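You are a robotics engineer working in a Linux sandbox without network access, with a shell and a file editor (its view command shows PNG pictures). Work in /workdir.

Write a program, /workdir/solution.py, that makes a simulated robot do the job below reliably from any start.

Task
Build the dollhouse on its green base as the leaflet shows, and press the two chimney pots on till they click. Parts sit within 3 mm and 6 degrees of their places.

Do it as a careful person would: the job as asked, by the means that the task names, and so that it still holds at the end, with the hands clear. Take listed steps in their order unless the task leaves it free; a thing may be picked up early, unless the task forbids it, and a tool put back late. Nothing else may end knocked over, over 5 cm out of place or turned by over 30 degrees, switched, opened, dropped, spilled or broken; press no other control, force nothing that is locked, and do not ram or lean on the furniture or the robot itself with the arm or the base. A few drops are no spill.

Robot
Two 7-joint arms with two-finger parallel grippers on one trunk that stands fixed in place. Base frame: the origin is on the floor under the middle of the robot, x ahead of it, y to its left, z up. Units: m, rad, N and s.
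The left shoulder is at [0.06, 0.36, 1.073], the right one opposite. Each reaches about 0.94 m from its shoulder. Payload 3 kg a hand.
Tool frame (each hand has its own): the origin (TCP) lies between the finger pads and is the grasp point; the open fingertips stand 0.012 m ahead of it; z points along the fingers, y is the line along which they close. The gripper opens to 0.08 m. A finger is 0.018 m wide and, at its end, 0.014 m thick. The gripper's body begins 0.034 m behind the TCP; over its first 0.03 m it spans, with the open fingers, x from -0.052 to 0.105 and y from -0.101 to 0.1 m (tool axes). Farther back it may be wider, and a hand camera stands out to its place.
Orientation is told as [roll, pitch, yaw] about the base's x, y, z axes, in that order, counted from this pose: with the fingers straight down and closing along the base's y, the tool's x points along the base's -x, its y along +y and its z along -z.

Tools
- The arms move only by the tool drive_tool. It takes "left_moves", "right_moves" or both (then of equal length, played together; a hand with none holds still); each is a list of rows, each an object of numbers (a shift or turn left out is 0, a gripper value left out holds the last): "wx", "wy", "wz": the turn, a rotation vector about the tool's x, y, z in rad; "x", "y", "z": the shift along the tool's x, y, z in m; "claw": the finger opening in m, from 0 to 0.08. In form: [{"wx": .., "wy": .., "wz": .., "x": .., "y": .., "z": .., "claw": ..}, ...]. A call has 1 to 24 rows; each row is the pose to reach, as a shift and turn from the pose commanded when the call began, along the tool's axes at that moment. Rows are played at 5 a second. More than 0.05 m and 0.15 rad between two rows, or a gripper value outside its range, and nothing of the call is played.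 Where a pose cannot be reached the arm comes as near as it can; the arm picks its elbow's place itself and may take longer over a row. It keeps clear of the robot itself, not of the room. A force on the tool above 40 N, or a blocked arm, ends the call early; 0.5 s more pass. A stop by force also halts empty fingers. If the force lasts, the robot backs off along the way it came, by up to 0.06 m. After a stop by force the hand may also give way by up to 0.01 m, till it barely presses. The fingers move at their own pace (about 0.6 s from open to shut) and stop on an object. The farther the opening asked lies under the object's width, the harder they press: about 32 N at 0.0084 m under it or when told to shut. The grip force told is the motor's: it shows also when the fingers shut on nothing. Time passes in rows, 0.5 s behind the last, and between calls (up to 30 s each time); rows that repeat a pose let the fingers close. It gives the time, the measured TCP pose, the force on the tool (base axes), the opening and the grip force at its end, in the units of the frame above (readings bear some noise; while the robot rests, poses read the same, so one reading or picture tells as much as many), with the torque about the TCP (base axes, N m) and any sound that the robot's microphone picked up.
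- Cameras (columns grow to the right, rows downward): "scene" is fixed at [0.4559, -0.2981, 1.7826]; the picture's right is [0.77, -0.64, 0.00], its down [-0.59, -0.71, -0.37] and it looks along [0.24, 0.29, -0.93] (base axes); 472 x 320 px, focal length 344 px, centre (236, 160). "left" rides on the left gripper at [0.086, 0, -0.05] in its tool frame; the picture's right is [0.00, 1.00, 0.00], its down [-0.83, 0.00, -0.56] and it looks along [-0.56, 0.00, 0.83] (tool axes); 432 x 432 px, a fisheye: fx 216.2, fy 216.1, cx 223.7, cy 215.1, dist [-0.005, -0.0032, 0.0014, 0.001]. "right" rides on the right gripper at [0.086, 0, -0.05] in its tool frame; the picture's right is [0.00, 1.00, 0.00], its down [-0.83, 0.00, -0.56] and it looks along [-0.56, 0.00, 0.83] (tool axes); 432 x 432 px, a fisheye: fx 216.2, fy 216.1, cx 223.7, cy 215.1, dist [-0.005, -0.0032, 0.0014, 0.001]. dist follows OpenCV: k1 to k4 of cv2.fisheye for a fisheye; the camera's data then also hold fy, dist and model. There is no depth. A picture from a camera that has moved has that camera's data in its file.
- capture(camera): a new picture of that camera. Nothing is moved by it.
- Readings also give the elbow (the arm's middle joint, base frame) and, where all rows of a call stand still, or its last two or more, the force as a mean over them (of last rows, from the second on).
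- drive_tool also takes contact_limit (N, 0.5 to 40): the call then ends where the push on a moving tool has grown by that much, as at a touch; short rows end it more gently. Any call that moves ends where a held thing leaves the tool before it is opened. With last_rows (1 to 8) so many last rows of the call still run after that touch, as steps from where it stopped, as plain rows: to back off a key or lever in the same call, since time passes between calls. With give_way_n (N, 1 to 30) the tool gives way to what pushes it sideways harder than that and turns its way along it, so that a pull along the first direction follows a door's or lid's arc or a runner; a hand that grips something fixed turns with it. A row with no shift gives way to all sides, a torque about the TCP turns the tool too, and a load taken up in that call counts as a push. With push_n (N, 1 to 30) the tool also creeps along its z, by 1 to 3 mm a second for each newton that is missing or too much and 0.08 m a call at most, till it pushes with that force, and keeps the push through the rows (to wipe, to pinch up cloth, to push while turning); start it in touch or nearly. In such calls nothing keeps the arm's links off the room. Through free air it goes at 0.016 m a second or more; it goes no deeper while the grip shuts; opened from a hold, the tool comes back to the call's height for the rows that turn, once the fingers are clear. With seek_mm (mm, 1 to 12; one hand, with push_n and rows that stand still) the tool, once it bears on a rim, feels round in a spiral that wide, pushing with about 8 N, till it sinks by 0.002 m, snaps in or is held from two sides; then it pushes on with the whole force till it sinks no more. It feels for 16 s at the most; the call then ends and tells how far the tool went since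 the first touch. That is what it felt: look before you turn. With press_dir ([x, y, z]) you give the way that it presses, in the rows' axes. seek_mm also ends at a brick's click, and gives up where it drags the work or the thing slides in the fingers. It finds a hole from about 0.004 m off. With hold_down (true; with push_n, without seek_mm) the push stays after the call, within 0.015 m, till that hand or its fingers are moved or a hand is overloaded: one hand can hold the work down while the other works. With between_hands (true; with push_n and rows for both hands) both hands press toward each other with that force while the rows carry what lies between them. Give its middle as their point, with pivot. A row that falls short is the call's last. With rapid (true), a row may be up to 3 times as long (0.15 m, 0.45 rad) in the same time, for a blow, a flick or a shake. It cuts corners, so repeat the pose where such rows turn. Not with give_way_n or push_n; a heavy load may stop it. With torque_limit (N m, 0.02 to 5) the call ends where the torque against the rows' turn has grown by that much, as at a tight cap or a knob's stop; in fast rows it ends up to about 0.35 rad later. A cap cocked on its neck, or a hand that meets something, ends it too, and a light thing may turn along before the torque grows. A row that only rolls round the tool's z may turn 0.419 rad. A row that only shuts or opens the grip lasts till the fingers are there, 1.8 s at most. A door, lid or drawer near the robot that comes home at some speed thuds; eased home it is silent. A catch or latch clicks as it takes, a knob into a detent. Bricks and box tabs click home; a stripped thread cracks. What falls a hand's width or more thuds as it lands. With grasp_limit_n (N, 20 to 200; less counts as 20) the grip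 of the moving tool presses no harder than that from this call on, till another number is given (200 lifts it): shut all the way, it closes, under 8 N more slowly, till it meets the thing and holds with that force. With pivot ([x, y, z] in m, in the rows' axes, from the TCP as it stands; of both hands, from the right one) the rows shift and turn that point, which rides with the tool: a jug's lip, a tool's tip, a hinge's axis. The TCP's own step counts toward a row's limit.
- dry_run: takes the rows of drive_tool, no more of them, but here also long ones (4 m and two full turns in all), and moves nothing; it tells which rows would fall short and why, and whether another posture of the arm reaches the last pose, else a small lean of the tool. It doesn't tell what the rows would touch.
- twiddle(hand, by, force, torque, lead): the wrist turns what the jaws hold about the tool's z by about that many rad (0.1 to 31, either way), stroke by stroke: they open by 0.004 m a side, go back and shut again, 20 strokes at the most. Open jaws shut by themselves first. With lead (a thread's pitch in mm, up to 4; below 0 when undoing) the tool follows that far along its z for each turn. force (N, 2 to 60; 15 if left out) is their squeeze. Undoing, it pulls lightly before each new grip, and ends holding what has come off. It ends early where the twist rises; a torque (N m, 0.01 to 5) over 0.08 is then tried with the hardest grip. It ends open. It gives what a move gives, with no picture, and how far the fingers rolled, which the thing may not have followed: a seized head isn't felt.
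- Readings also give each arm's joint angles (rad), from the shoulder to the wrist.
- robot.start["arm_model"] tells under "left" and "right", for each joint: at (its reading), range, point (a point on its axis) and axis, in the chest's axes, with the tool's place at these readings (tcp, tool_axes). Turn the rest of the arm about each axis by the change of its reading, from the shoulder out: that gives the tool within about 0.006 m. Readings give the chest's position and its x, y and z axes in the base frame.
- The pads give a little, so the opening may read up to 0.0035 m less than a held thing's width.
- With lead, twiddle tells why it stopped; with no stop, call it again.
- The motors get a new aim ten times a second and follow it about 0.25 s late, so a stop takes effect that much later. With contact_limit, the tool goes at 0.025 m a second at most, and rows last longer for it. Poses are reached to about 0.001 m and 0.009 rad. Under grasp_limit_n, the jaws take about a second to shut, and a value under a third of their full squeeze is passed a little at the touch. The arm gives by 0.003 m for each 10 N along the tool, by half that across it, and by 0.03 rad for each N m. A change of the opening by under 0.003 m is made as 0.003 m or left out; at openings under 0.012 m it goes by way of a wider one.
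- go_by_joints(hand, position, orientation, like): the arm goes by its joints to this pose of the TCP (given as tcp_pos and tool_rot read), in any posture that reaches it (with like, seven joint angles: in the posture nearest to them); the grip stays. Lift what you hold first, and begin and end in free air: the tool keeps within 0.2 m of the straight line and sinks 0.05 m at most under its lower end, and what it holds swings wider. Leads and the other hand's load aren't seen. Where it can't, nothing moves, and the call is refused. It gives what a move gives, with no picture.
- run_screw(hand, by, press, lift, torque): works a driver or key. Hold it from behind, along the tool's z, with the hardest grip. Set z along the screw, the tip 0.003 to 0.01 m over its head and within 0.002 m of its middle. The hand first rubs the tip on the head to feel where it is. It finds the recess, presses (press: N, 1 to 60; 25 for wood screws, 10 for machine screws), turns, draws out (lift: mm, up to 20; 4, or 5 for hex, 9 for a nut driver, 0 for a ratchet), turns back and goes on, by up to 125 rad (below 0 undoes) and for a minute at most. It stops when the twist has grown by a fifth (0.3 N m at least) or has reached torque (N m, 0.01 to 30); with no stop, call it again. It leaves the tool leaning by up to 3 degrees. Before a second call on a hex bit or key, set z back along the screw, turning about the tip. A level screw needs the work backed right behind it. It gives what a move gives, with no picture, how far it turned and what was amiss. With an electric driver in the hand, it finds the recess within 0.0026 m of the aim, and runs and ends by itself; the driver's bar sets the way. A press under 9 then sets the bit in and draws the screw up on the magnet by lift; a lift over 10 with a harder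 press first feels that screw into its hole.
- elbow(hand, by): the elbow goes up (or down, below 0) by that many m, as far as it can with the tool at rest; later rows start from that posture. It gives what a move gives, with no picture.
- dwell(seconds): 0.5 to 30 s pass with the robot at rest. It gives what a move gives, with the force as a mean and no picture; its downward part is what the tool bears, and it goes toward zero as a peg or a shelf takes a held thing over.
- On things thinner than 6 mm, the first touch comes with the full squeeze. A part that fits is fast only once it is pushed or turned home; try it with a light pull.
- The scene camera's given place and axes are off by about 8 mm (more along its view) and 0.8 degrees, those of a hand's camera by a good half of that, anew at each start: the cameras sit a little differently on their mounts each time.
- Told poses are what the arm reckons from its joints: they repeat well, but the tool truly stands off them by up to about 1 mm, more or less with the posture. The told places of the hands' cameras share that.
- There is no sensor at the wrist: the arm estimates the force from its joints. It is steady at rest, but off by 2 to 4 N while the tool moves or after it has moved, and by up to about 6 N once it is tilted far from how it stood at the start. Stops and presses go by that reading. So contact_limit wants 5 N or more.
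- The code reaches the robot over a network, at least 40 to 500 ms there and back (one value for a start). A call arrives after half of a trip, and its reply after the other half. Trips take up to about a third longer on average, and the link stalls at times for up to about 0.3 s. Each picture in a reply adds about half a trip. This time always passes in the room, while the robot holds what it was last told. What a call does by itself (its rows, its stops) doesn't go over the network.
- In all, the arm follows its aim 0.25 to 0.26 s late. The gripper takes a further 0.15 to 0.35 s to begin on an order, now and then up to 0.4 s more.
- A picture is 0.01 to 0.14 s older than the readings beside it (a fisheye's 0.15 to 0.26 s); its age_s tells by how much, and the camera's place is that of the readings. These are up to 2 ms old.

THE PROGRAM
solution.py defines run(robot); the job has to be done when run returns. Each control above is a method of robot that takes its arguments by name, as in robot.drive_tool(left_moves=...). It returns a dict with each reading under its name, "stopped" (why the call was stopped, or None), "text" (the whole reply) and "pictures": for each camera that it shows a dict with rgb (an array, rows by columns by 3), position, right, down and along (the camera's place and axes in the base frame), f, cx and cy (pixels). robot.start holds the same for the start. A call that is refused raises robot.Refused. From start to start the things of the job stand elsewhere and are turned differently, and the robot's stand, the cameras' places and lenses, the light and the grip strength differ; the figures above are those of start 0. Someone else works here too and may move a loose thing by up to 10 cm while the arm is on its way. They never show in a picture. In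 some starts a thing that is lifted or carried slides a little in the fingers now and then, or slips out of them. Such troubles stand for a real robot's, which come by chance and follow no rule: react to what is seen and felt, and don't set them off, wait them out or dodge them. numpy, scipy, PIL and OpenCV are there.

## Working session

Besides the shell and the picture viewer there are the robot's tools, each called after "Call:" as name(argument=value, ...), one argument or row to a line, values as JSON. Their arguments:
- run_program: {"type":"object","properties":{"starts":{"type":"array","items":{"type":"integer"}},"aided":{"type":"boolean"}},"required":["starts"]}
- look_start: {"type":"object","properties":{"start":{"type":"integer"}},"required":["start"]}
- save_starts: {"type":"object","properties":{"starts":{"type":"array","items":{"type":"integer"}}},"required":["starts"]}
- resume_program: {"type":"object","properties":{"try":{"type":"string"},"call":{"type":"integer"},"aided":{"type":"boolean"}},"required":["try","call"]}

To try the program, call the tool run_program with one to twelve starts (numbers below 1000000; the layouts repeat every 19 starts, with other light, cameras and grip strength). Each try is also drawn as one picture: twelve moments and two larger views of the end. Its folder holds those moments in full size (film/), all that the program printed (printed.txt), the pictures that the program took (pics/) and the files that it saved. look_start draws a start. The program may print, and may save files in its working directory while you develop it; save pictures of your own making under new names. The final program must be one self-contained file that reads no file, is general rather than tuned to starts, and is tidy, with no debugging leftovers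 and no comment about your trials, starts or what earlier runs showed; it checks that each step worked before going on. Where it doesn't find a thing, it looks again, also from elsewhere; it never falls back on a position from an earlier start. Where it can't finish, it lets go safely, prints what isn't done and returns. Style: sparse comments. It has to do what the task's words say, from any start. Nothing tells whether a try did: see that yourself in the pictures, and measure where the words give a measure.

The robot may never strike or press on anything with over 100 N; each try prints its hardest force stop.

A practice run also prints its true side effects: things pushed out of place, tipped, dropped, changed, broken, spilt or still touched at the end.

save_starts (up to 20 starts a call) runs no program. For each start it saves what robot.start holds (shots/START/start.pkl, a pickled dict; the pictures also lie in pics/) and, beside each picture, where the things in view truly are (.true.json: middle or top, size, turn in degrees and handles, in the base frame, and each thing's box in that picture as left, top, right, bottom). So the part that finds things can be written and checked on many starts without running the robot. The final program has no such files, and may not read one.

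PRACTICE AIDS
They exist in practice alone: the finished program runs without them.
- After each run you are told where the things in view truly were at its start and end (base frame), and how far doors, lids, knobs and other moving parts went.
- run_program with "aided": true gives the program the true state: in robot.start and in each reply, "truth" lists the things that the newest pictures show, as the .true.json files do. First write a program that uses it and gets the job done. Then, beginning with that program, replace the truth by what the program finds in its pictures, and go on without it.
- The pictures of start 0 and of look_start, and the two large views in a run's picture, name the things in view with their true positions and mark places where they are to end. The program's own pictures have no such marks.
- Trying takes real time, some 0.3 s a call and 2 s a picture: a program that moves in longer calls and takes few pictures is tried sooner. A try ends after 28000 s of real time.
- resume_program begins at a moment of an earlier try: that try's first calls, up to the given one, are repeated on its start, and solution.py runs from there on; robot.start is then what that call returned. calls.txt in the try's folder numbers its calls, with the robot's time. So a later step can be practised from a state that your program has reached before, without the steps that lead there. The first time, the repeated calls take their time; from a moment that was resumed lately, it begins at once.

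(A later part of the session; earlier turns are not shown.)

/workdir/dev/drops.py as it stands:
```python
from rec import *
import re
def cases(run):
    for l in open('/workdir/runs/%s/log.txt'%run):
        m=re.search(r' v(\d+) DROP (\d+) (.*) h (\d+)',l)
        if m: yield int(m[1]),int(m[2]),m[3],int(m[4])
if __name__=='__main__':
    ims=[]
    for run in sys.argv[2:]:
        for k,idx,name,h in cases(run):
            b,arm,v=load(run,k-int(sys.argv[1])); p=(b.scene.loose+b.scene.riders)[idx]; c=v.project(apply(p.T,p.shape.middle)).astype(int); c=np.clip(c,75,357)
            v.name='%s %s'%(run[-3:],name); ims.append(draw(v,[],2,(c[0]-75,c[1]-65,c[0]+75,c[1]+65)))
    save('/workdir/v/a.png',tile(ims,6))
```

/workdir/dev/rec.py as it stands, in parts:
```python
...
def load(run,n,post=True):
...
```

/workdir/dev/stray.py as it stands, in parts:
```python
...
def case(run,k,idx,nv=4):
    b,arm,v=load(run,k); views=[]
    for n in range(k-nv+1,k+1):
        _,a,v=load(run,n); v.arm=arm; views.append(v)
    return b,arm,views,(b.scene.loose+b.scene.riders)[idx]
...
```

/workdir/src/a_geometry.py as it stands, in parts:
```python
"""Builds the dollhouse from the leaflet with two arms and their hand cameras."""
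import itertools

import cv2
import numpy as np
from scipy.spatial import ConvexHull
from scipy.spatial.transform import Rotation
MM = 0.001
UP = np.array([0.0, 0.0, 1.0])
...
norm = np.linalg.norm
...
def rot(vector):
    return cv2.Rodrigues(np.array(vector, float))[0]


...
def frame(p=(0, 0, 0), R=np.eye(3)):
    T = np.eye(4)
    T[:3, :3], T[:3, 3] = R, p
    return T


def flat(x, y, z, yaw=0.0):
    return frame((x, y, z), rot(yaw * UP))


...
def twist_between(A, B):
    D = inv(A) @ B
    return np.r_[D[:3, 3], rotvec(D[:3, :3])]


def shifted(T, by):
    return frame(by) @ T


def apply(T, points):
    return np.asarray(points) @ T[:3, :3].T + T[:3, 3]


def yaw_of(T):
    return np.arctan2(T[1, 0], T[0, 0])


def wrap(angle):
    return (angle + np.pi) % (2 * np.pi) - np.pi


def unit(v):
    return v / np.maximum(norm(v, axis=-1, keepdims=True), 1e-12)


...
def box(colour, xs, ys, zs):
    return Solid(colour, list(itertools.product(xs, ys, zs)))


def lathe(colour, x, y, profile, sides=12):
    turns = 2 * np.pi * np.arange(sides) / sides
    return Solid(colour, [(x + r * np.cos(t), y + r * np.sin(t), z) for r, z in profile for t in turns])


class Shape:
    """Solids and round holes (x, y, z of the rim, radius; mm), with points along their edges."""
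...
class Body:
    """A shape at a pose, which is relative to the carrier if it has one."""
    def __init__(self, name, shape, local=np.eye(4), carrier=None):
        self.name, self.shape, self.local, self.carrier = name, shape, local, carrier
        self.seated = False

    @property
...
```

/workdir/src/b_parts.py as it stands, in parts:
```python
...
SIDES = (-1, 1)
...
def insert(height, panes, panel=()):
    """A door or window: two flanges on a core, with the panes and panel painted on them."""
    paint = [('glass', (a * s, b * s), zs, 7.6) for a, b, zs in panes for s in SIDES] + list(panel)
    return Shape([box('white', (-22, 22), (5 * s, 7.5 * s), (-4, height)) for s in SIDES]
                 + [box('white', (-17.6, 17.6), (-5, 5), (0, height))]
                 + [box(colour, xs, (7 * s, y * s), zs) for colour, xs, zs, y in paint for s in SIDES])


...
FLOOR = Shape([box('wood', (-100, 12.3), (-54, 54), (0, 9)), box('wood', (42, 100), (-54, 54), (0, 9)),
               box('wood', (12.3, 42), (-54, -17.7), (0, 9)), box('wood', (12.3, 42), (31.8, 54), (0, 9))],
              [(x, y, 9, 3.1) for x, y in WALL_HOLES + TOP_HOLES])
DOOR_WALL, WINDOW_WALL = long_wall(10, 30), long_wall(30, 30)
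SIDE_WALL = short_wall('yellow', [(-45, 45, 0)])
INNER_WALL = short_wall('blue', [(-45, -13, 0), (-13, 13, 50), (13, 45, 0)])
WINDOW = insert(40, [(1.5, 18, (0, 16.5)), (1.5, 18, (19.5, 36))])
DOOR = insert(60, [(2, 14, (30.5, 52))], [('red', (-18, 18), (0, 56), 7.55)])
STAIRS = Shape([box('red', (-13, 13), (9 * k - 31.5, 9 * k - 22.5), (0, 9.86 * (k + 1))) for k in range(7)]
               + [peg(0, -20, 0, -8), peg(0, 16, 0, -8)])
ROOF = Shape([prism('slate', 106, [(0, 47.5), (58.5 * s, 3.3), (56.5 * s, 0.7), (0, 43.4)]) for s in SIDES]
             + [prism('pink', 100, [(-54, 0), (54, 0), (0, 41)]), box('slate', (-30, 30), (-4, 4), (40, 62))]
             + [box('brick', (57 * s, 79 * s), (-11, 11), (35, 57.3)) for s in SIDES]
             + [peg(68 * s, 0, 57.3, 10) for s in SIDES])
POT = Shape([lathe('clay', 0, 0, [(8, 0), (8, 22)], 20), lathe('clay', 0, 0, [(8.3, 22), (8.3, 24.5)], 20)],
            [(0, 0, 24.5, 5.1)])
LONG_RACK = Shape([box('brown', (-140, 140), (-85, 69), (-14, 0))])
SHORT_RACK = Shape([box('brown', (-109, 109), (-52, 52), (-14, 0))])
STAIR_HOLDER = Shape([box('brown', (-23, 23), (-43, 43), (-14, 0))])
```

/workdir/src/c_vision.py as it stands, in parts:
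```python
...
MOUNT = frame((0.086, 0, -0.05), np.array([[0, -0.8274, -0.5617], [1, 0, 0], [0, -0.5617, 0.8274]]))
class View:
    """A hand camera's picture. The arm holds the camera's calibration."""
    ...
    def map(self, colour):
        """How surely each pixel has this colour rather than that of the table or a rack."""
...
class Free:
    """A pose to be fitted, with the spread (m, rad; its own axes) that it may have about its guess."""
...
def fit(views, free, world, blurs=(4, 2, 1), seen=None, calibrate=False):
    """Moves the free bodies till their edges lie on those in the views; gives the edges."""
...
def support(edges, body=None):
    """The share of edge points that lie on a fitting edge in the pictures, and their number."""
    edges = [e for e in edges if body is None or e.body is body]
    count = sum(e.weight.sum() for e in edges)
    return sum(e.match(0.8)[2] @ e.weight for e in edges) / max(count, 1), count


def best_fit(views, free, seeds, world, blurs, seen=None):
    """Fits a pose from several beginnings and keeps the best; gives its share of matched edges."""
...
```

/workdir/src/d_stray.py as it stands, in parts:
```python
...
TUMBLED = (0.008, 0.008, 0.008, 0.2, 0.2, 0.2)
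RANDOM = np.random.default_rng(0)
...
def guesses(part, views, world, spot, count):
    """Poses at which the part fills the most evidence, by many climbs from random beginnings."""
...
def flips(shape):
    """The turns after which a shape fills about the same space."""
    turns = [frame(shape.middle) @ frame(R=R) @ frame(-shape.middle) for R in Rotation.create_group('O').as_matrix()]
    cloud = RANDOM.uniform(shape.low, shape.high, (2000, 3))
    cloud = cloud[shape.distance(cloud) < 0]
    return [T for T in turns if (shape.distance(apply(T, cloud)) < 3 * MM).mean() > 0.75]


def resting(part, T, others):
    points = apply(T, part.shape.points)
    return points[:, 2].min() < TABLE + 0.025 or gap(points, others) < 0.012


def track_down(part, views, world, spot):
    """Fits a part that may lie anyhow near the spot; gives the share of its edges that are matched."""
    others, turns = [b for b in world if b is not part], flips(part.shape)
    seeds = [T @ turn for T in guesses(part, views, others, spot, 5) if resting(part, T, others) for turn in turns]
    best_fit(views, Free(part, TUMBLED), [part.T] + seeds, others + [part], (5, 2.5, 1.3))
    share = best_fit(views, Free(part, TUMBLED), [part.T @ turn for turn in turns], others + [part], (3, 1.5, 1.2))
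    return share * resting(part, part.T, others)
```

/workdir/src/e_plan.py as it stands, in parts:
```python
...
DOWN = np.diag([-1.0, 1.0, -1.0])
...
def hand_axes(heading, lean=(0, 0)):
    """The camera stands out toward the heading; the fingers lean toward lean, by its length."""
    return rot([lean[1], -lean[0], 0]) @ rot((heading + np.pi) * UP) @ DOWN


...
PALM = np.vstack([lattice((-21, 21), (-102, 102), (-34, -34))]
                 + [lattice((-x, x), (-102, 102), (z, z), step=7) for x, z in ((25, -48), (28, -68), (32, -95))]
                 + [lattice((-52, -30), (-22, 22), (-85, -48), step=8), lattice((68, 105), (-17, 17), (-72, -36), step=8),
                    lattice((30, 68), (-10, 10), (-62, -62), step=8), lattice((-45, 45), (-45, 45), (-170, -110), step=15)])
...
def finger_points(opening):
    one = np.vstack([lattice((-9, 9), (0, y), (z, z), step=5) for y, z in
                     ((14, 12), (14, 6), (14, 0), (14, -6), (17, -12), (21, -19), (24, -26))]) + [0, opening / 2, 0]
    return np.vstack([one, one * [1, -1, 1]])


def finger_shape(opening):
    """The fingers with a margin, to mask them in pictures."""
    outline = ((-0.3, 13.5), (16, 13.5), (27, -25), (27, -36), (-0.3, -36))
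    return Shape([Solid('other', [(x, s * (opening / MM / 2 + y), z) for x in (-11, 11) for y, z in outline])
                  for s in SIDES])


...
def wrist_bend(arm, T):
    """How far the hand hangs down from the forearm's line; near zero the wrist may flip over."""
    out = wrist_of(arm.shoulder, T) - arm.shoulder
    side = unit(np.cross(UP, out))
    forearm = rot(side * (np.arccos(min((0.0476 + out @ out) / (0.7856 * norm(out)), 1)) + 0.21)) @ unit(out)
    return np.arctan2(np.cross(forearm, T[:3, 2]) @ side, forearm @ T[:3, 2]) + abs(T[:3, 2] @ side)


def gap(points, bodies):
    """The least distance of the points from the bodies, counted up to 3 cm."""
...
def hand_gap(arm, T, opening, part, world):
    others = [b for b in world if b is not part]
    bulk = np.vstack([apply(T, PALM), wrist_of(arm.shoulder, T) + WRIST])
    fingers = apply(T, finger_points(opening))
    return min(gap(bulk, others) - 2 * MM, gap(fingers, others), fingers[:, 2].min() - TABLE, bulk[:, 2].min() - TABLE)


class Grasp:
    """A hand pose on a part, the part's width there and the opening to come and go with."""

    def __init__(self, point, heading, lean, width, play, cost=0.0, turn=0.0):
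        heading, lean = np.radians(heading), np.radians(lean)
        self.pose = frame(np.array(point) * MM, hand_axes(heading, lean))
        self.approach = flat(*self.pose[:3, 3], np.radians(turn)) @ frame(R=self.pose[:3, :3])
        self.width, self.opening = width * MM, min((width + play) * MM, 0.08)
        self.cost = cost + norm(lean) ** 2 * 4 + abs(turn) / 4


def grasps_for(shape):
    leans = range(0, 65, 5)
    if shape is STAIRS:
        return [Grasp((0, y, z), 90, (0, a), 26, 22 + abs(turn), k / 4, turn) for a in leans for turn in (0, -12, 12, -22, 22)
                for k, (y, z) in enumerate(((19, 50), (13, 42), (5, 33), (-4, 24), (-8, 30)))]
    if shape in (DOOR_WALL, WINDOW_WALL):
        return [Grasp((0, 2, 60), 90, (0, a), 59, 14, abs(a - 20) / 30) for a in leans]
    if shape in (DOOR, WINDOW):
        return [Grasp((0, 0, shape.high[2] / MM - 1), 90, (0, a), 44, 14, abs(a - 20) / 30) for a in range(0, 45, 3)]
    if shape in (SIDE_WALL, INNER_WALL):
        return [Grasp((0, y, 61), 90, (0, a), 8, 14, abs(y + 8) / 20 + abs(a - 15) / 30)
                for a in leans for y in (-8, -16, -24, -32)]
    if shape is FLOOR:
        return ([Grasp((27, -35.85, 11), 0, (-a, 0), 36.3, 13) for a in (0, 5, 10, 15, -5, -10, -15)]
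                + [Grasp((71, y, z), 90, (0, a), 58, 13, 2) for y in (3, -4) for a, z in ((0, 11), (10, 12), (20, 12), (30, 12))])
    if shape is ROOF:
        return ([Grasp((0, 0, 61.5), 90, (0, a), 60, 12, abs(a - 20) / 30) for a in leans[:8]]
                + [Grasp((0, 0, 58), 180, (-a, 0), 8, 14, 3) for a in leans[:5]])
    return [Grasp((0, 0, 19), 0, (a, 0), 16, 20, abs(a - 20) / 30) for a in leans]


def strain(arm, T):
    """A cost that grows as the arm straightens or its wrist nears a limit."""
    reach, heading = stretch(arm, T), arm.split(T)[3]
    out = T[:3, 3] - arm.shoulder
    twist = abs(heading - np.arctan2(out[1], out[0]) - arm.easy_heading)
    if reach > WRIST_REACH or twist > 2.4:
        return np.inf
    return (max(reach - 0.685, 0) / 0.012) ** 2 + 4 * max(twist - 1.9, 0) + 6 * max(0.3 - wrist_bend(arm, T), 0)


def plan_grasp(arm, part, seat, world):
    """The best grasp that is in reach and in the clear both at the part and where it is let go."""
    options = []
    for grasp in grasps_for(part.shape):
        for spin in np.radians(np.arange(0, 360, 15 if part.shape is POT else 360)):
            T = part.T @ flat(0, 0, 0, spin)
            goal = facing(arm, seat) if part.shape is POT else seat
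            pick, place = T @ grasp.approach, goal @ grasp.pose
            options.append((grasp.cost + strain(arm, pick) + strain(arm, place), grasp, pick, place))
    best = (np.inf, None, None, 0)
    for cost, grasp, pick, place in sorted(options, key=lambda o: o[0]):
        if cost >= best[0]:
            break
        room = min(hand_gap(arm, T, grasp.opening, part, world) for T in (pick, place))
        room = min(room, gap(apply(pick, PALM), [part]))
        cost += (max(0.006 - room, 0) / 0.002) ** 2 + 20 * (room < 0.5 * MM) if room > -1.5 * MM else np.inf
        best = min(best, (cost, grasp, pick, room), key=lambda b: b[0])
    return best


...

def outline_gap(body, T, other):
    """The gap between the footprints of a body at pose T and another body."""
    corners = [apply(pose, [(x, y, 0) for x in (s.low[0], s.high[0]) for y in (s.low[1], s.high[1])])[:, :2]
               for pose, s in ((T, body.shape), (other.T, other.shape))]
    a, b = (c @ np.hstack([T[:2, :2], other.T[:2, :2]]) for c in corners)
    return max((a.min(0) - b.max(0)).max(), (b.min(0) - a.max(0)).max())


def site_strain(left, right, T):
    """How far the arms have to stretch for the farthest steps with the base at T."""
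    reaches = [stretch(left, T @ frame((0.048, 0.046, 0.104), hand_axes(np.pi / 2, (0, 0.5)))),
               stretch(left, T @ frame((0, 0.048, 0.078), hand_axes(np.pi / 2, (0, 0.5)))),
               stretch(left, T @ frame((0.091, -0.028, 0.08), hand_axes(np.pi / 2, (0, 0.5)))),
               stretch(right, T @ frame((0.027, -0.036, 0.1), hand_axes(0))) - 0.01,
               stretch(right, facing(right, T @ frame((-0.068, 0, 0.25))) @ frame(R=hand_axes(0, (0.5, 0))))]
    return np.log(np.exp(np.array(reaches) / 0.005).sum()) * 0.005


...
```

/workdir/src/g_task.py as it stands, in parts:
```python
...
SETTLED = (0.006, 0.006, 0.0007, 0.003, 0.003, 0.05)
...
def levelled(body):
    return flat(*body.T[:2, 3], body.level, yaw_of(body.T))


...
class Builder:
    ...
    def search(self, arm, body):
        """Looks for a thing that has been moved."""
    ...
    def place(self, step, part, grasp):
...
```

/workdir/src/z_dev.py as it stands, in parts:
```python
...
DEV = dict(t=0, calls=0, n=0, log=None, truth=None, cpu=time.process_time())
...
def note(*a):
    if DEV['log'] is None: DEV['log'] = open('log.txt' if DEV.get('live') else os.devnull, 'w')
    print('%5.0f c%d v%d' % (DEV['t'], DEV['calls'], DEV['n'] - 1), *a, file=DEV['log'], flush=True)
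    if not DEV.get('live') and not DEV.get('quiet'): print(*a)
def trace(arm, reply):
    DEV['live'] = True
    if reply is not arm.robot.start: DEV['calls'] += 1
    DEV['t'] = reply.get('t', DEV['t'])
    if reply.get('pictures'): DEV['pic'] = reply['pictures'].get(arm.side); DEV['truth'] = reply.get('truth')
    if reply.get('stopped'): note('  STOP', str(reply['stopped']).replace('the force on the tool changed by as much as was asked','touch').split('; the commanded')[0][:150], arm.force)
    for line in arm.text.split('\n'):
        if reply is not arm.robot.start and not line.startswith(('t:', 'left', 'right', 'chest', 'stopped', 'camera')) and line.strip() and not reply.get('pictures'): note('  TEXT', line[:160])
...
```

View /workdir/v/b.png

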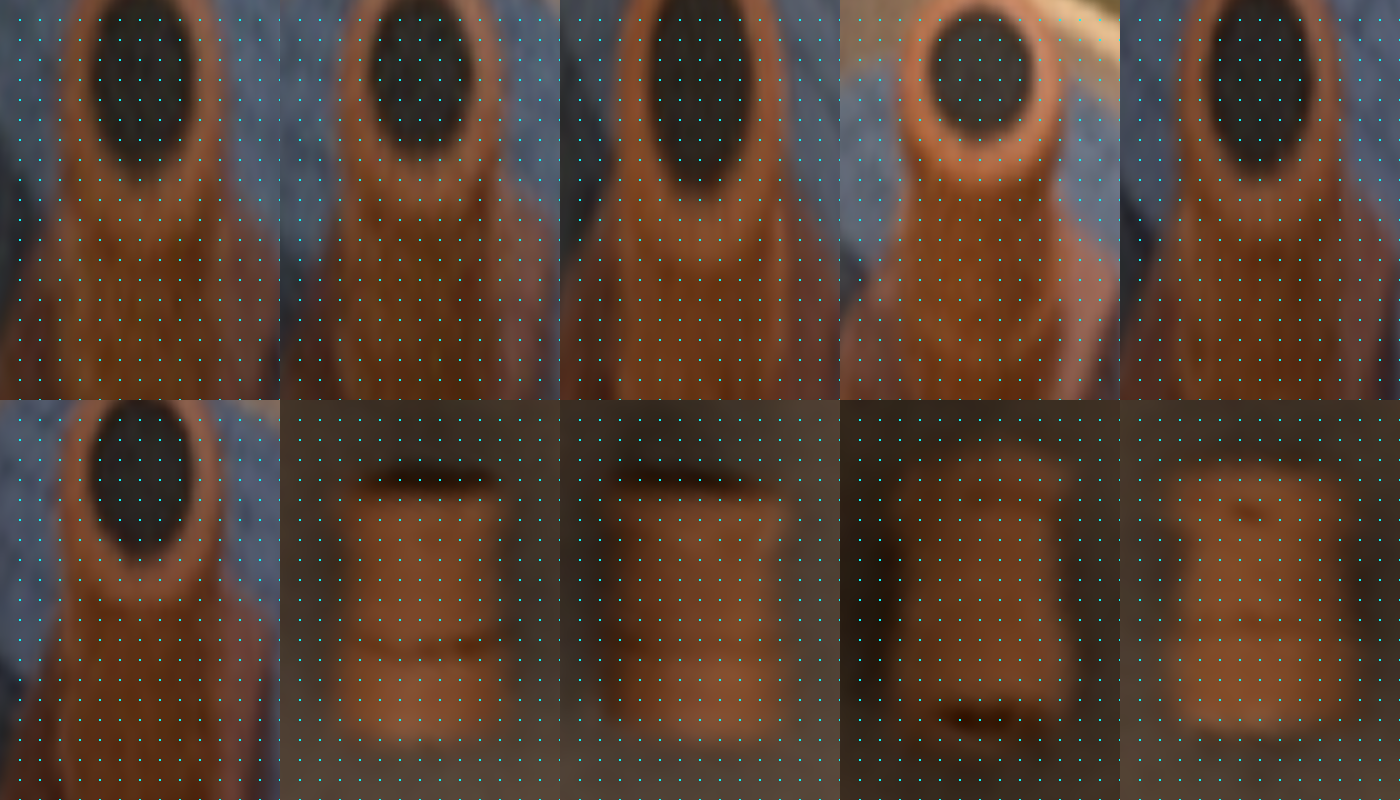

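```bash
cd /workdir; python - <<'E'
import sys; sys.path.insert(0,'dev')
from stray import *
b,arm,views,part=case('020_start302',25,7); W=[x for x in b.scene.world if x is not part]; track_down(part,views,W,part.T[:2,3]); T0=part.T
F=frame(POT.middle)@frame(R=rot((np.pi,0,0)))@frame(-POT.middle)
if T0[0,2]<0: T0=T0@F
nom=[]
for run in ('019_start200','019_start203','019_start205'):
    for l in open('runs/%s/log.txt'%run):
        if 'see chimney' in l: nom.append((run,int(re.search(r' v(\d+)',l)[1])))
nom=[load(*x) for x in nom]
def ev(sh):
    part.shape=sh; o=[]
    for T in (T0,T0@F):
        part.T=T; o.append(support(fit(views,[Free(part,TUMBLED)],W+[part],(2,1.2,1)))[0])
    s=[]
    for b,arm,v in nom:
        p=min([x for x in b.scene.pots if not x.carrier],key=lambda x:norm(x.T[:3,3]-arm.T[:3,3])); p.shape=sh; T=p.T
        s.append(support(fit([v],[Free(p,SETTLED,levelled(p))],b.scene.world,(2.5,1.3)))[0]); p.T=T
    return np.round(o,3),round(np.mean(s),3)
print(ev(POT))
for rf,hf,r1,r2,zr,rr in [(8.3,8,7.7,6.8,20.5,8.3),(8.3,8,7.7,6.3,20.5,8.3),(8.3,8,7.3,6.3,20.5,8.1),(8.1,8,7.7,6.5,20.5,8.1),(8.5,8,7.7,6.5,20.5,8.3),(8.3,9,7.7,6.5,21.5,8.3),(8.3,7,8,6.5,21.5,8.3)]:
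    sh=Shape([lathe('clay',0,0,[(rf,0),(rf,hf)],20),lathe('clay',0,0,[(r1,hf),(r2,zr)],20),lathe('clay',0,0,[(rr,zr),(rr,24.5)],20)],[(0,0,24.5,5.1)])
    print(rf,hf,r1,r2,zr,rr,ev(sh))
E
```

```text
(array([0.81, 0.8 ]), np.float64(0.78))
8.3 8 7.7 6.8 20.5 8.3 (array([0.83, 0.78]), np.float64(0.77))
8.3 8 7.7 6.3 20.5 8.3 (array([0.82, 0.77]), np.float64(0.769))
8.3 8 7.3 6.3 20.5 8.1 (array([0.82, 0.76]), np.float64(0.775))
8.1 8 7.7 6.5 20.5 8.1 (array([0.83, 0.78]), np.float64(0.768))
8.5 8 7.7 6.5 20.5 8.3 (array([0.82, 0.77]), np.float64(0.769))
8.3 9 7.7 6.5 21.5 8.3 (array([0.81, 0.77]), np.float64(0.778))
8.3 7 8 6.5 21.5 8.3 (array([0.81, 0.78]), np.float64(0.768))
```

```bash
cd /workdir; mkdir -p dev/bak1; cp src/*.py dev/bak1/; python - <<'E'
def sub(p,*pairs):
    s=open(p).read()
    for a,b in zip(pairs[::2],pairs[1::2]):
        assert s.count(a)==1,(p,a,s.count(a)); s=s.replace(a,b)
    open(p,'w').write(s)
sub('src/a_geometry.py','import itertools\n','import functools\nimport itertools\n','import ConvexHull','import ConvexHull, cKDTree',
 '        self.seated = False\n','        self.seated = self.stray = False\n',
 'def apply(T, points):','''def near_pose(A, B, shift, turn):
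    twist = twist_between(A, B)
    return norm(twist[:3]) < shift and norm(twist[3:]) < turn


def apply(T, points):''')
sub('src/b_parts.py',"""POT = Shape([lathe('clay', 0, 0, [(8, 0), (8, 22)], 20), lathe('clay', 0, 0, [(8.3, 22), (8.3, 24.5)], 20)],
            [(0, 0, 24.5, 5.1)])""","""POT = Shape([lathe('clay', 0, 0, profile, 20) for profile in
             ([(8.2, 0), (8.2, 8)], [(7.5, 8), (6.5, 21)], [(8.2, 21), (8.2, 24.5)])], [(0, 0, 24.5, 5.1)])""",
"STAIR_HOLDER = Shape([box('brown', (-23, 23), (-43, 43), (-14, 0))])\n",
"""STAIR_HOLDER = Shape([box('brown', (-23, 23), (-43, 43), (-14, 0))])


def symmetries(shape):
    count = 24 if shape is POT else 1 if shape in (STAIRS, DOOR_WALL, FLOOR) else 2
    return [flat(0, 0, 0, 2 * np.pi * k / count) for k in range(count)]
""")
s=open('src/d_stray.py').read(); a=s.index('def track_down')
open('src/d_stray.py','w').write(s[:a]+'''def track_down(part, views, world, spot):
    """Fits a part that may lie anyhow near the spot; False if it is not to be seen."""
    others, turns, before = [b for b in world if b is not part], flips(part.shape), part.T
    seeds = [T @ turn for T in guesses(part, views, others, spot, 5) if resting(part, T, others) for turn in turns]
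    best_fit(views, Free(part, TUMBLED), [before] + seeds, others + [part], (5, 2.5, 1.3))
    share = best_fit(views, Free(part, TUMBLED), [part.T @ turn for turn in turns], others + [part], (3, 1.5, 1.2))
    note('  track', part.name, '%.2f' % share, apply(part.T, part.shape.middle).round(3), 'up', part.T[2, :3].round(2))  # DEV
    if share < 0.58 or not resting(part, part.T, others):
        part.T = before
        return False
    part.T = max((part.T @ spin for spin in symmetries(part.shape)), key=lambda T: np.trace(T[:3, :3] @ before[:3, :3].T))
    if part.shape is POT and abs(part.T[2, 2]) < 0.8:
        part.T = part.T @ flat(0, 0, 0, np.arctan2(-part.T[2, 0], part.T[2, 1]))
    return True


''')
s=open('src/e_plan.py').read()
a=s.index('class Grasp:'); b=s.index('def strain(')
s=s[:a]+'''class Grasp:
    """A hand pose on a part, the part's width there and the play to come and go with (mm)."""

    def __init__(self, pose, width, play, cost, turn=0.0):
        self.pose, self.approach = pose, flat(*pose[:3, 3], turn) @ frame(R=pose[:3, :3])
        self.width, self.opening, self.cost = width * MM, min((width + play) * MM, 0.08), cost


def from_above(point, heading, lean, width, play, cost=0.0, turn=0.0):
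    pose = frame(np.array(point) * MM, hand_axes(np.radians(heading), np.radians(lean)))
    return Grasp(pose, width, play, cost + norm(np.radians(lean)) ** 2 * 4 + abs(turn) / 4, np.radians(turn))


@functools.lru_cache(None)
def grasps_for(shape):
    """The grasps with which a part can be set into the house."""
    leans = range(0, 65, 5)
    if shape is STAIRS:
        return [from_above((0, y, z), 90, (0, a), 26, 22 + abs(turn), k / 4, turn)
                for a in leans for turn in (0, -12, 12, -22, 22)
                for k, (y, z) in enumerate(((19, 50), (13, 42), (5, 33), (-4, 24), (-8, 30)))]
    if shape in (DOOR_WALL, WINDOW_WALL):
        return [from_above((0, 2, 60), 90, (0, a), 59, 14, abs(a - 20) / 30) for a in leans]
    if shape in (DOOR, WINDOW):
        return [from_above((0, 0, shape.high[2] / MM - 1), 90, (0, a), 44, 14, abs(a - 20) / 30) for a in range(0, 45, 3)]
    if shape in (SIDE_WALL, INNER_WALL):
        return [from_above((0, y, 61), 90, (0, a), 8, 14, abs(y + 8) / 20 + abs(a - 15) / 30)
                for a in leans for y in (-8, -16, -24, -32)]
    if shape is FLOOR:
        return ([from_above((27, -35.85, 11), 0, (-a, 0), 36.3, 13) for a in (0, 5, 10, 15, -5, -10, -15)]
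                + [from_above((71, y, 12 if a else 11), 90, (0, a), 58, 13, 2) for y in (3, -4) for a in (0, 10, 20, 30)])
    if shape is ROOF:
        return ([from_above((0, 0, 61.5), 90, (0, a), 60, 12, abs(a - 20) / 30) for a in leans[:8]]
                + [from_above((0, 0, 58), 180, (-a, 0), 8, 14, 3) for a in leans[:5]])
    return [from_above((0, 0, z), 0, (a, 0), 16, 20, abs(a - 20) / 30 + cost) for a in leans for z, cost in ((19, 0), (26, 4))]


'''+s[b:]
a=s.index('def plan_grasp('); b=s.index('def outline_gap(')
s=s[:a]+'''def tightness(room):
    return (max(0.006 - room, 0) / 0.002) ** 2 + 20 * (room < 0.5 * MM) if room > -1.5 * MM else np.inf


def cheapest(options, extra):
    """The option (cost, ...) that is best once a dear extra cost is added, or None."""
    best = (np.inf,)
    for cost, *option in sorted(options, key=lambda o: o[0]):
        if cost >= best[0]:
            break
        best = min(best, (cost + extra(*option), *option), key=lambda b: b[0])
    return best if best[0] < np.inf else None


def facing(arm, part, seat):
    """A round part's seat is turned so that a grasp's lean points away from the shoulder."""
    out = seat[:3, 3] - arm.shoulder
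    return flat(*seat[:3, 3], np.arctan2(out[1], out[0])) if part is POT else seat


def holds_for(part):
    """Each grasp with its cost and its hand pose on the part, for each way round that the part may go."""
    spins = symmetries(part.shape)
    if part.shape is ROOF or not (part.stray or part.shape is POT):
        spins = spins[:1]
    return [(grasp.cost, grasp, spin @ grasp.approach) for grasp in grasps_for(part.shape) for spin in spins]


def plan_grasp(arm, part, goal, world):
    """The best grasp that is in reach and in the clear both at the part and where it is let go."""
    goal = facing(arm, part.shape, goal)

    def crowding(grasp, hold):
        return tightness(min(gap(apply(hold, PALM), [Body('', part.shape)]),
                             *(hand_gap(arm, T, grasp.opening, part, world) for T in (part.T @ hold, goal @ grasp.pose))))

    return cheapest([(cost + strain(arm, part.T @ hold) + strain(arm, goal @ grasp.pose), grasp, hold)
                     for cost, grasp, hold in holds_for(part) if (part.T @ hold)[2, 2] < -0.4], crowding)


def outlook(arm, spot, eye):
    """A hand pose that shows the spot from about the eye's place."""
    out, heading = unit((spot - arm.shoulder) * [1, 1, 0]), arm.split(arm.T)[3]

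    def option(back, turn, lean):
        T = arm.viewpoint(eye - back * out, turn, lean * out[:2])
        sight = unit(spot - eye + back * out) @ T[:3, :3] @ unit(np.array([-0.35, 0, 1]))
        return strain(arm, T) + 40 * back - 30 * sight + 12 * max(0.45 - wrist_bend(arm, T), 0) + abs(turn - heading) / 2, T

    return min(itertools.starmap(option, itertools.product(
        (0, 0.03, 0.06, 0.1, 0.15, 0.22, 0.3), arm.easy_heading + np.arange(-2.4, 2.5, 0.4), np.arange(0, 0.7, 0.15))),
        key=lambda o: o[0])[1]


'''+s[b:]
s=s.replace('facing(right, T @','facing(right, POT, T @')
s+='''# ---------------------------------------------------------------- turning a fallen part in two hands

MEETING = np.array([0.62, 0.0, 1.08])
TURNS = Rotation.random(4000, RANDOM).as_matrix()
# closing axis, width, and the places (xs, ys, zs) between pairs of faces
SHORT_PINCHES = [(0, 8, [0], (-37, -18, 18, 37), (8, 35, 62)), (2, 70, [0], (-15, 15), [35])]
LONG_PINCHES = [(1, 8, (-80, -20, 20, 80), [0], (8, 62)), (0, 59, [0], [0], (46, 60)),
                (2, 70, (-18, 18), [0], [35]), (2, 30, [48], [0], [15])]
PINCHES = {
    SIDE_WALL: SHORT_PINCHES, INNER_WALL: SHORT_PINCHES, DOOR_WALL: LONG_PINCHES, WINDOW_WALL: LONG_PINCHES,
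    WINDOW: [(0, 44, [0], [0], (3, 18, 33)), (1, 15, (-14, 0, 14), [0], (4, 32)), (2, 44, (-12, 12), [0], [18])],
    DOOR: [(0, 44, [0], [0], (5, 28, 51)), (1, 15, (-14, 0, 14), [0], (4, 28, 52)), (2, 64, (-12, 12), [0], [28])],
    STAIRS: [(0, 26, [0], (-18, 0, 22), [9]), (0, 26, [0], [22], (30, 52)), (1, 63, [0], [0], [3]),
             (2, 69, [0], [30], [34.5]), (2, 39.4, [0], [-7], [19.7])],
    FLOOR: [(2, 9, (-45, 0, 60), (-42, 42), [4.5]), (1, 36.3, [27], [-35.85], [4.5]), (1, 22.2, [27], [42.9], [4.5]),
            (0, 58, [71], [7], [4.5])],
    ROOF: [(0, 60, [0], [0], [55]), (1, 8, (-20, 0, 20), [0], [55]), (1, 22, (-68, 68), [0], [51])],
    POT: [(0, 16, [0], [0], (-1, 4, 12))],
}


@functools.lru_cache(None)
def pinches(shape):
    """Grasps from all sides, with the fingers more or less deep."""
    grasps, part = [], [Body('', shape)]
    for axis, width, *places in PINCHES[shape]:
        for point, side, angle, back in itertools.product(itertools.product(*places), SIDES, range(0, 360, 15), (0, 5, 9)):
            y = side * np.eye(3)[axis]
            z = rot(np.radians(angle) * y) @ np.roll(y, 1)
            pose = frame((point - back * z) * MM, np.column_stack([np.cross(y, z), y, z]))
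            grasp = Grasp(pose, width, 16, back / 3 + 40 * norm(pose[:3, 3] - shape.middle))
            if gap(apply(pose, finger_points(grasp.width + 2 * MM)), part) > 0.8 * MM and gap(apply(pose, PALM), part) > 4 * MM:
                grasps.append((grasp.cost, grasp, pose))
    return grasps


def endings(arm, part, goal, world):
    """The best holds with which the arm could set the part at the goal."""
    goal = facing(arm, part.shape, goal)
    costs = {grasp: strain(arm, goal @ grasp.pose) + tightness(hand_gap(arm, goal @ grasp.pose, grasp.opening, part, world))
             for grasp in grasps_for(part.shape)}
    return [(cost + costs[grasp], grasp, hold) for cost, grasp, hold in holds_for(part)
            if costs[grasp] < 25 and np.allclose(grasp.approach, grasp.pose)]


def hands_gap(A, opening_a, B, opening_b):
    (fingers_a, palm_a), (fingers_b, palm_b) = ((apply(T, finger_points(opening)), apply(T, PALM))
                                                for T, opening in ((A, opening_a), (B, opening_b)))
    return min(cKDTree(a).query(b, distance_upper_bound=0.03)[0].min() - margin for a, b, margin in (
        (fingers_a, fingers_b, 2 * MM), (fingers_a, palm_b, 7 * MM), (palm_a, fingers_b, 7 * MM), (palm_a, palm_b, 14 * MM)))


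def meetings(giver, held, taker, hold):
    """Poses of the part for a hand-over with their costs, the best first."""
    hands = ((giver, held), (taker, hold))
    askew = sum(1 - TURNS @ pose[:3, 2] @ unit(np.array([0.3, -0.7 * arm.sign, -0.65])) for arm, pose in hands)
    poses = [(askew[k], frame(MEETING, TURNS[k]) @ frame(-held[:3, 3])) for k in np.argsort(askew)[:60]]
    return sorted(((8 * cost + sum(strain(arm, T @ pose) for arm, pose in hands), T) for cost, T in poses), key=lambda m: m[0])


def plan_handover(giver, held, opening, taker, options, onward=lambda grasp, hold: 0):
    """The best of the taker's holds while the giver has its own."""
    def meeting(grasp, hold):
        room = hands_gap(held, opening, hold, grasp.opening) if held[:3, 2] @ hold[:3, 2] < 0.5 else 0
        if room < 1.5 * MM:
            return np.inf
        return max(0.008 - room, 0) / MM + max(meetings(giver, held, taker, hold)[0][0] - 3, 0) + onward(grasp, hold)

    return cheapest(options, meeting)


def plan_pinch(arm, part, world, onward):
    """The best way for the arm to take up a part as it lies."""
    def crowding(grasp, hold):
        room = min(hand_gap(arm, shifted(part.T @ hold, up * UP), grasp.opening, None, world) for up in (0, 0.012, 0.03))
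        return np.inf if room < -0.5 * MM else tightness(room + 2 * MM) + onward(grasp, hold)

    return cheapest([(cost + strain(arm, part.T @ hold) + 6 * (1 + (part.T @ hold)[2, 2]), grasp, hold)
                     for cost, grasp, hold in pinches(part.shape) if (part.T @ hold)[2, 2] < -0.5], crowding)


'''
open('src/e_plan.py','w').write(s)
E
cat > src/f_arm.py <<'E'
# ---------------------------------------------------------------- the arms

class Dropped(Exception):
    pass


def rows_for(start, path, **grip):
    return [dict(zip(('x', 'y', 'z', 'wx', 'wy', 'wz'), twist_between(start, T).tolist()), **grip) for T in path]


class Arm:
    def __init__(self, robot, side):
        self.robot, self.side = robot, side
        self.sign = 1 if side == 'left' else -1
        self.shoulder = np.array([0.06, 0.36 * self.sign, 1.073])
        self.easy_heading = 1.9 if side == 'left' else -1.6
        self.mount_error, self.tint = np.zeros(6), np.zeros(3)
        self.load, self.grasp, self.hold = None, None, Body('hold', None, carrier=self)
        self.clicked = False
        self.read(robot.start)
        self.easy_joints = self.joints

    def read(self, reply):
        position, angles, force, self.width, self.joints = (
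            reply[f'{self.side}_{name}'] for name in ('tcp_pos', 'tool_rot', 'contact_force', 'width', 'joint angles'))
        self.T = frame(position, Rotation.from_euler('xyz', angles).as_matrix() @ DOWN)
        self.force, self.text = np.array(force), reply.get('text', '')
        self.listen(reply)
        trace(self, reply)  # DEV

    def listen(self, reply):
        sounds = [line for line in reply.get('text', '').splitlines() if line.startswith('heard')]
        self.clicked |= any('snap' in sound or 'click' in sound for sound in sounds)

    def split(self, T):
        """A pose as place, heading and lean."""
        z = T[:3, 2]
        lean = unit(z[:2]) * np.arccos(np.clip(-z[2], -1, 1))
        heading = yaw_of(rot([-lean[1], lean[0], 0]) @ T[:3, :3])
        return np.r_[T[:3, 3], wrap(heading - self.easy_heading) + self.easy_heading, lean]

    def path(self, goals, speed):
        path, a = [], self.split(self.T)
        for b in map(self.split, goals):
            count = np.ceil(max(norm(b[:3] - a[:3]) / (speed / 5), norm(b[3:] - a[3:]) / min(speed, 0.11), 1))
            path += [frame(c[:3], hand_axes(c[3], c[4:])) for c in np.linspace(a, b, int(count) + 1)[1:]]
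            a = b
        return path

    def can_follow(self, *goals):
        path = self.path(goals, 0.2)
        rows = rows_for(self.T, path[::-(len(path) // 24 + 1)][::-1])
        reply = self.robot.dry_run(**{f'{self.side}_moves': rows})
        note('  dry', self.side, reply['text'][:150])  # DEV
        return 'would fall short' not in reply['text']

    def move(self, *goals, speed=0.2, claw=None, rest=1, **limits):
        """Goes through the goals in straight lines; False if it was stopped or fell short."""
        path, start, grip = self.path(goals, speed), self.T, {} if claw is None else {'claw': float(claw)}
        path += path[-1:] * rest
        for k in range(0, len(path), 24):
            piece = path[k:k + 24]
            stopped = self.drive(rows_for(start, piece, **grip), **limits)
            start = piece[-1]
            self.short = not stopped and 'out of reach' in self.text and not near_pose(self.T, start, 4 * MM, 0.04)
            if stopped or self.short:
                return False
        return True

    def drive(self, rows, **limits):
        reply = self.robot.drive_tool(**{f'{self.side}_moves': rows}, **limits)
        self.read(reply)
        if self.load and (self.width < self.grip_width - 4 * MM or 'left the tool' in str(reply['stopped'])):
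            raise Dropped
        return reply['stopped']

    def rise(self, by, **options):
        return self.move(shifted(self.T, by * UP), **options)

    def set_fingers(self, opening):
        self.drive([{'claw': float(opening)}] * 4)

    def let_go(self):
        self.load = None
        self.set_fingers(self.grasp.opening)

    def unwind(self):
        """Brings a wrist that has flipped over back to its usual posture, high above the table."""
        self.rise(np.clip(1.12 - self.T[2, 3], 0.02, 0.15))
        angles = Rotation.from_matrix(hand_axes(self.easy_heading / 2) @ DOWN).as_euler('xyz')
        note('  UNWIND', self.joints)  # DEV
        self.read(self.robot.go_by_joints(hand=self.side, position=[0.58, 0.25 * self.sign, 1.12],
                                          orientation=angles.tolist(), like=list(self.easy_joints)))

    def look(self):
        reply = self.robot.capture(camera=self.side)
        self.listen(reply)
        trace(self, reply)  # DEV
        return View(reply['pictures'][self.side], self, Body('fingers', finger_shape(self.width), self.T))

    def viewpoint(self, eye, heading, lean=(0, 0)):
        R = hand_axes(heading, lean)
        return frame(eye - R @ MOUNT[:3, 3], R)


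E
python - <<'E'
import pickle; print(list(pickle.load(open('/workdir/shots/0/start.pkl','rb')).keys()))
E
grep -c "heard: snap" runs/019_start*/log.txt | tr '\n' ' '; grep -h "press" runs/019_start*/log.txt | grep True | awk '{print $NF}' | tr '\n' ' '; grep -h "left the tool" runs/*/log.txt | head -3
```

```text
['stopped', 'text', 't', 'left_tcp_pos', 'left_tool_rot', 'left_contact_force', 'left_torque', 'left_width', 'left_gripper_force', 'left_joint angles', 'left_elbow', 'right_tcp_pos', 'right_tool_rot', 'right_contact_force', 'right_torque', 'right_width', 'right_gripper_force', 'right_joint angles', 'right_elbow', 'chest position', 'chest axes', 'pictures', 'arm_model']
runs/019_start200/log.txt:2 runs/019_start201/log.txt:0 runs/019_start202/log.txt:2 runs/019_start203/log.txt:2 runs/019_start204/log.txt:2 runs/019_start205/log.txt:2 runs/019_start206/log.txt:2 runs/019_start207/log.txt:0 runs/019_start208/log.txt:2 runs/019_start209/log.txt:2 runs/019_start210/log.txt:2 runs/019_start211/log.txt:0 ] 9.4] ] ] 4.6] 4.5] 9.7] 9.2] 6.9] 6.8] 7.1] 8.4] 6.1] 8.3] 5.3] 6.6] 8.2] 8.8]   106 c37 v15   STOP stopped in row 4 (right hand): the held thing left the tool [ 1.5  0.1 -0.4]
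  370 c182 v57   STOP stopped in row 4 (right hand): the held thing left the tool [ 1.  -0.2  0.8]
```

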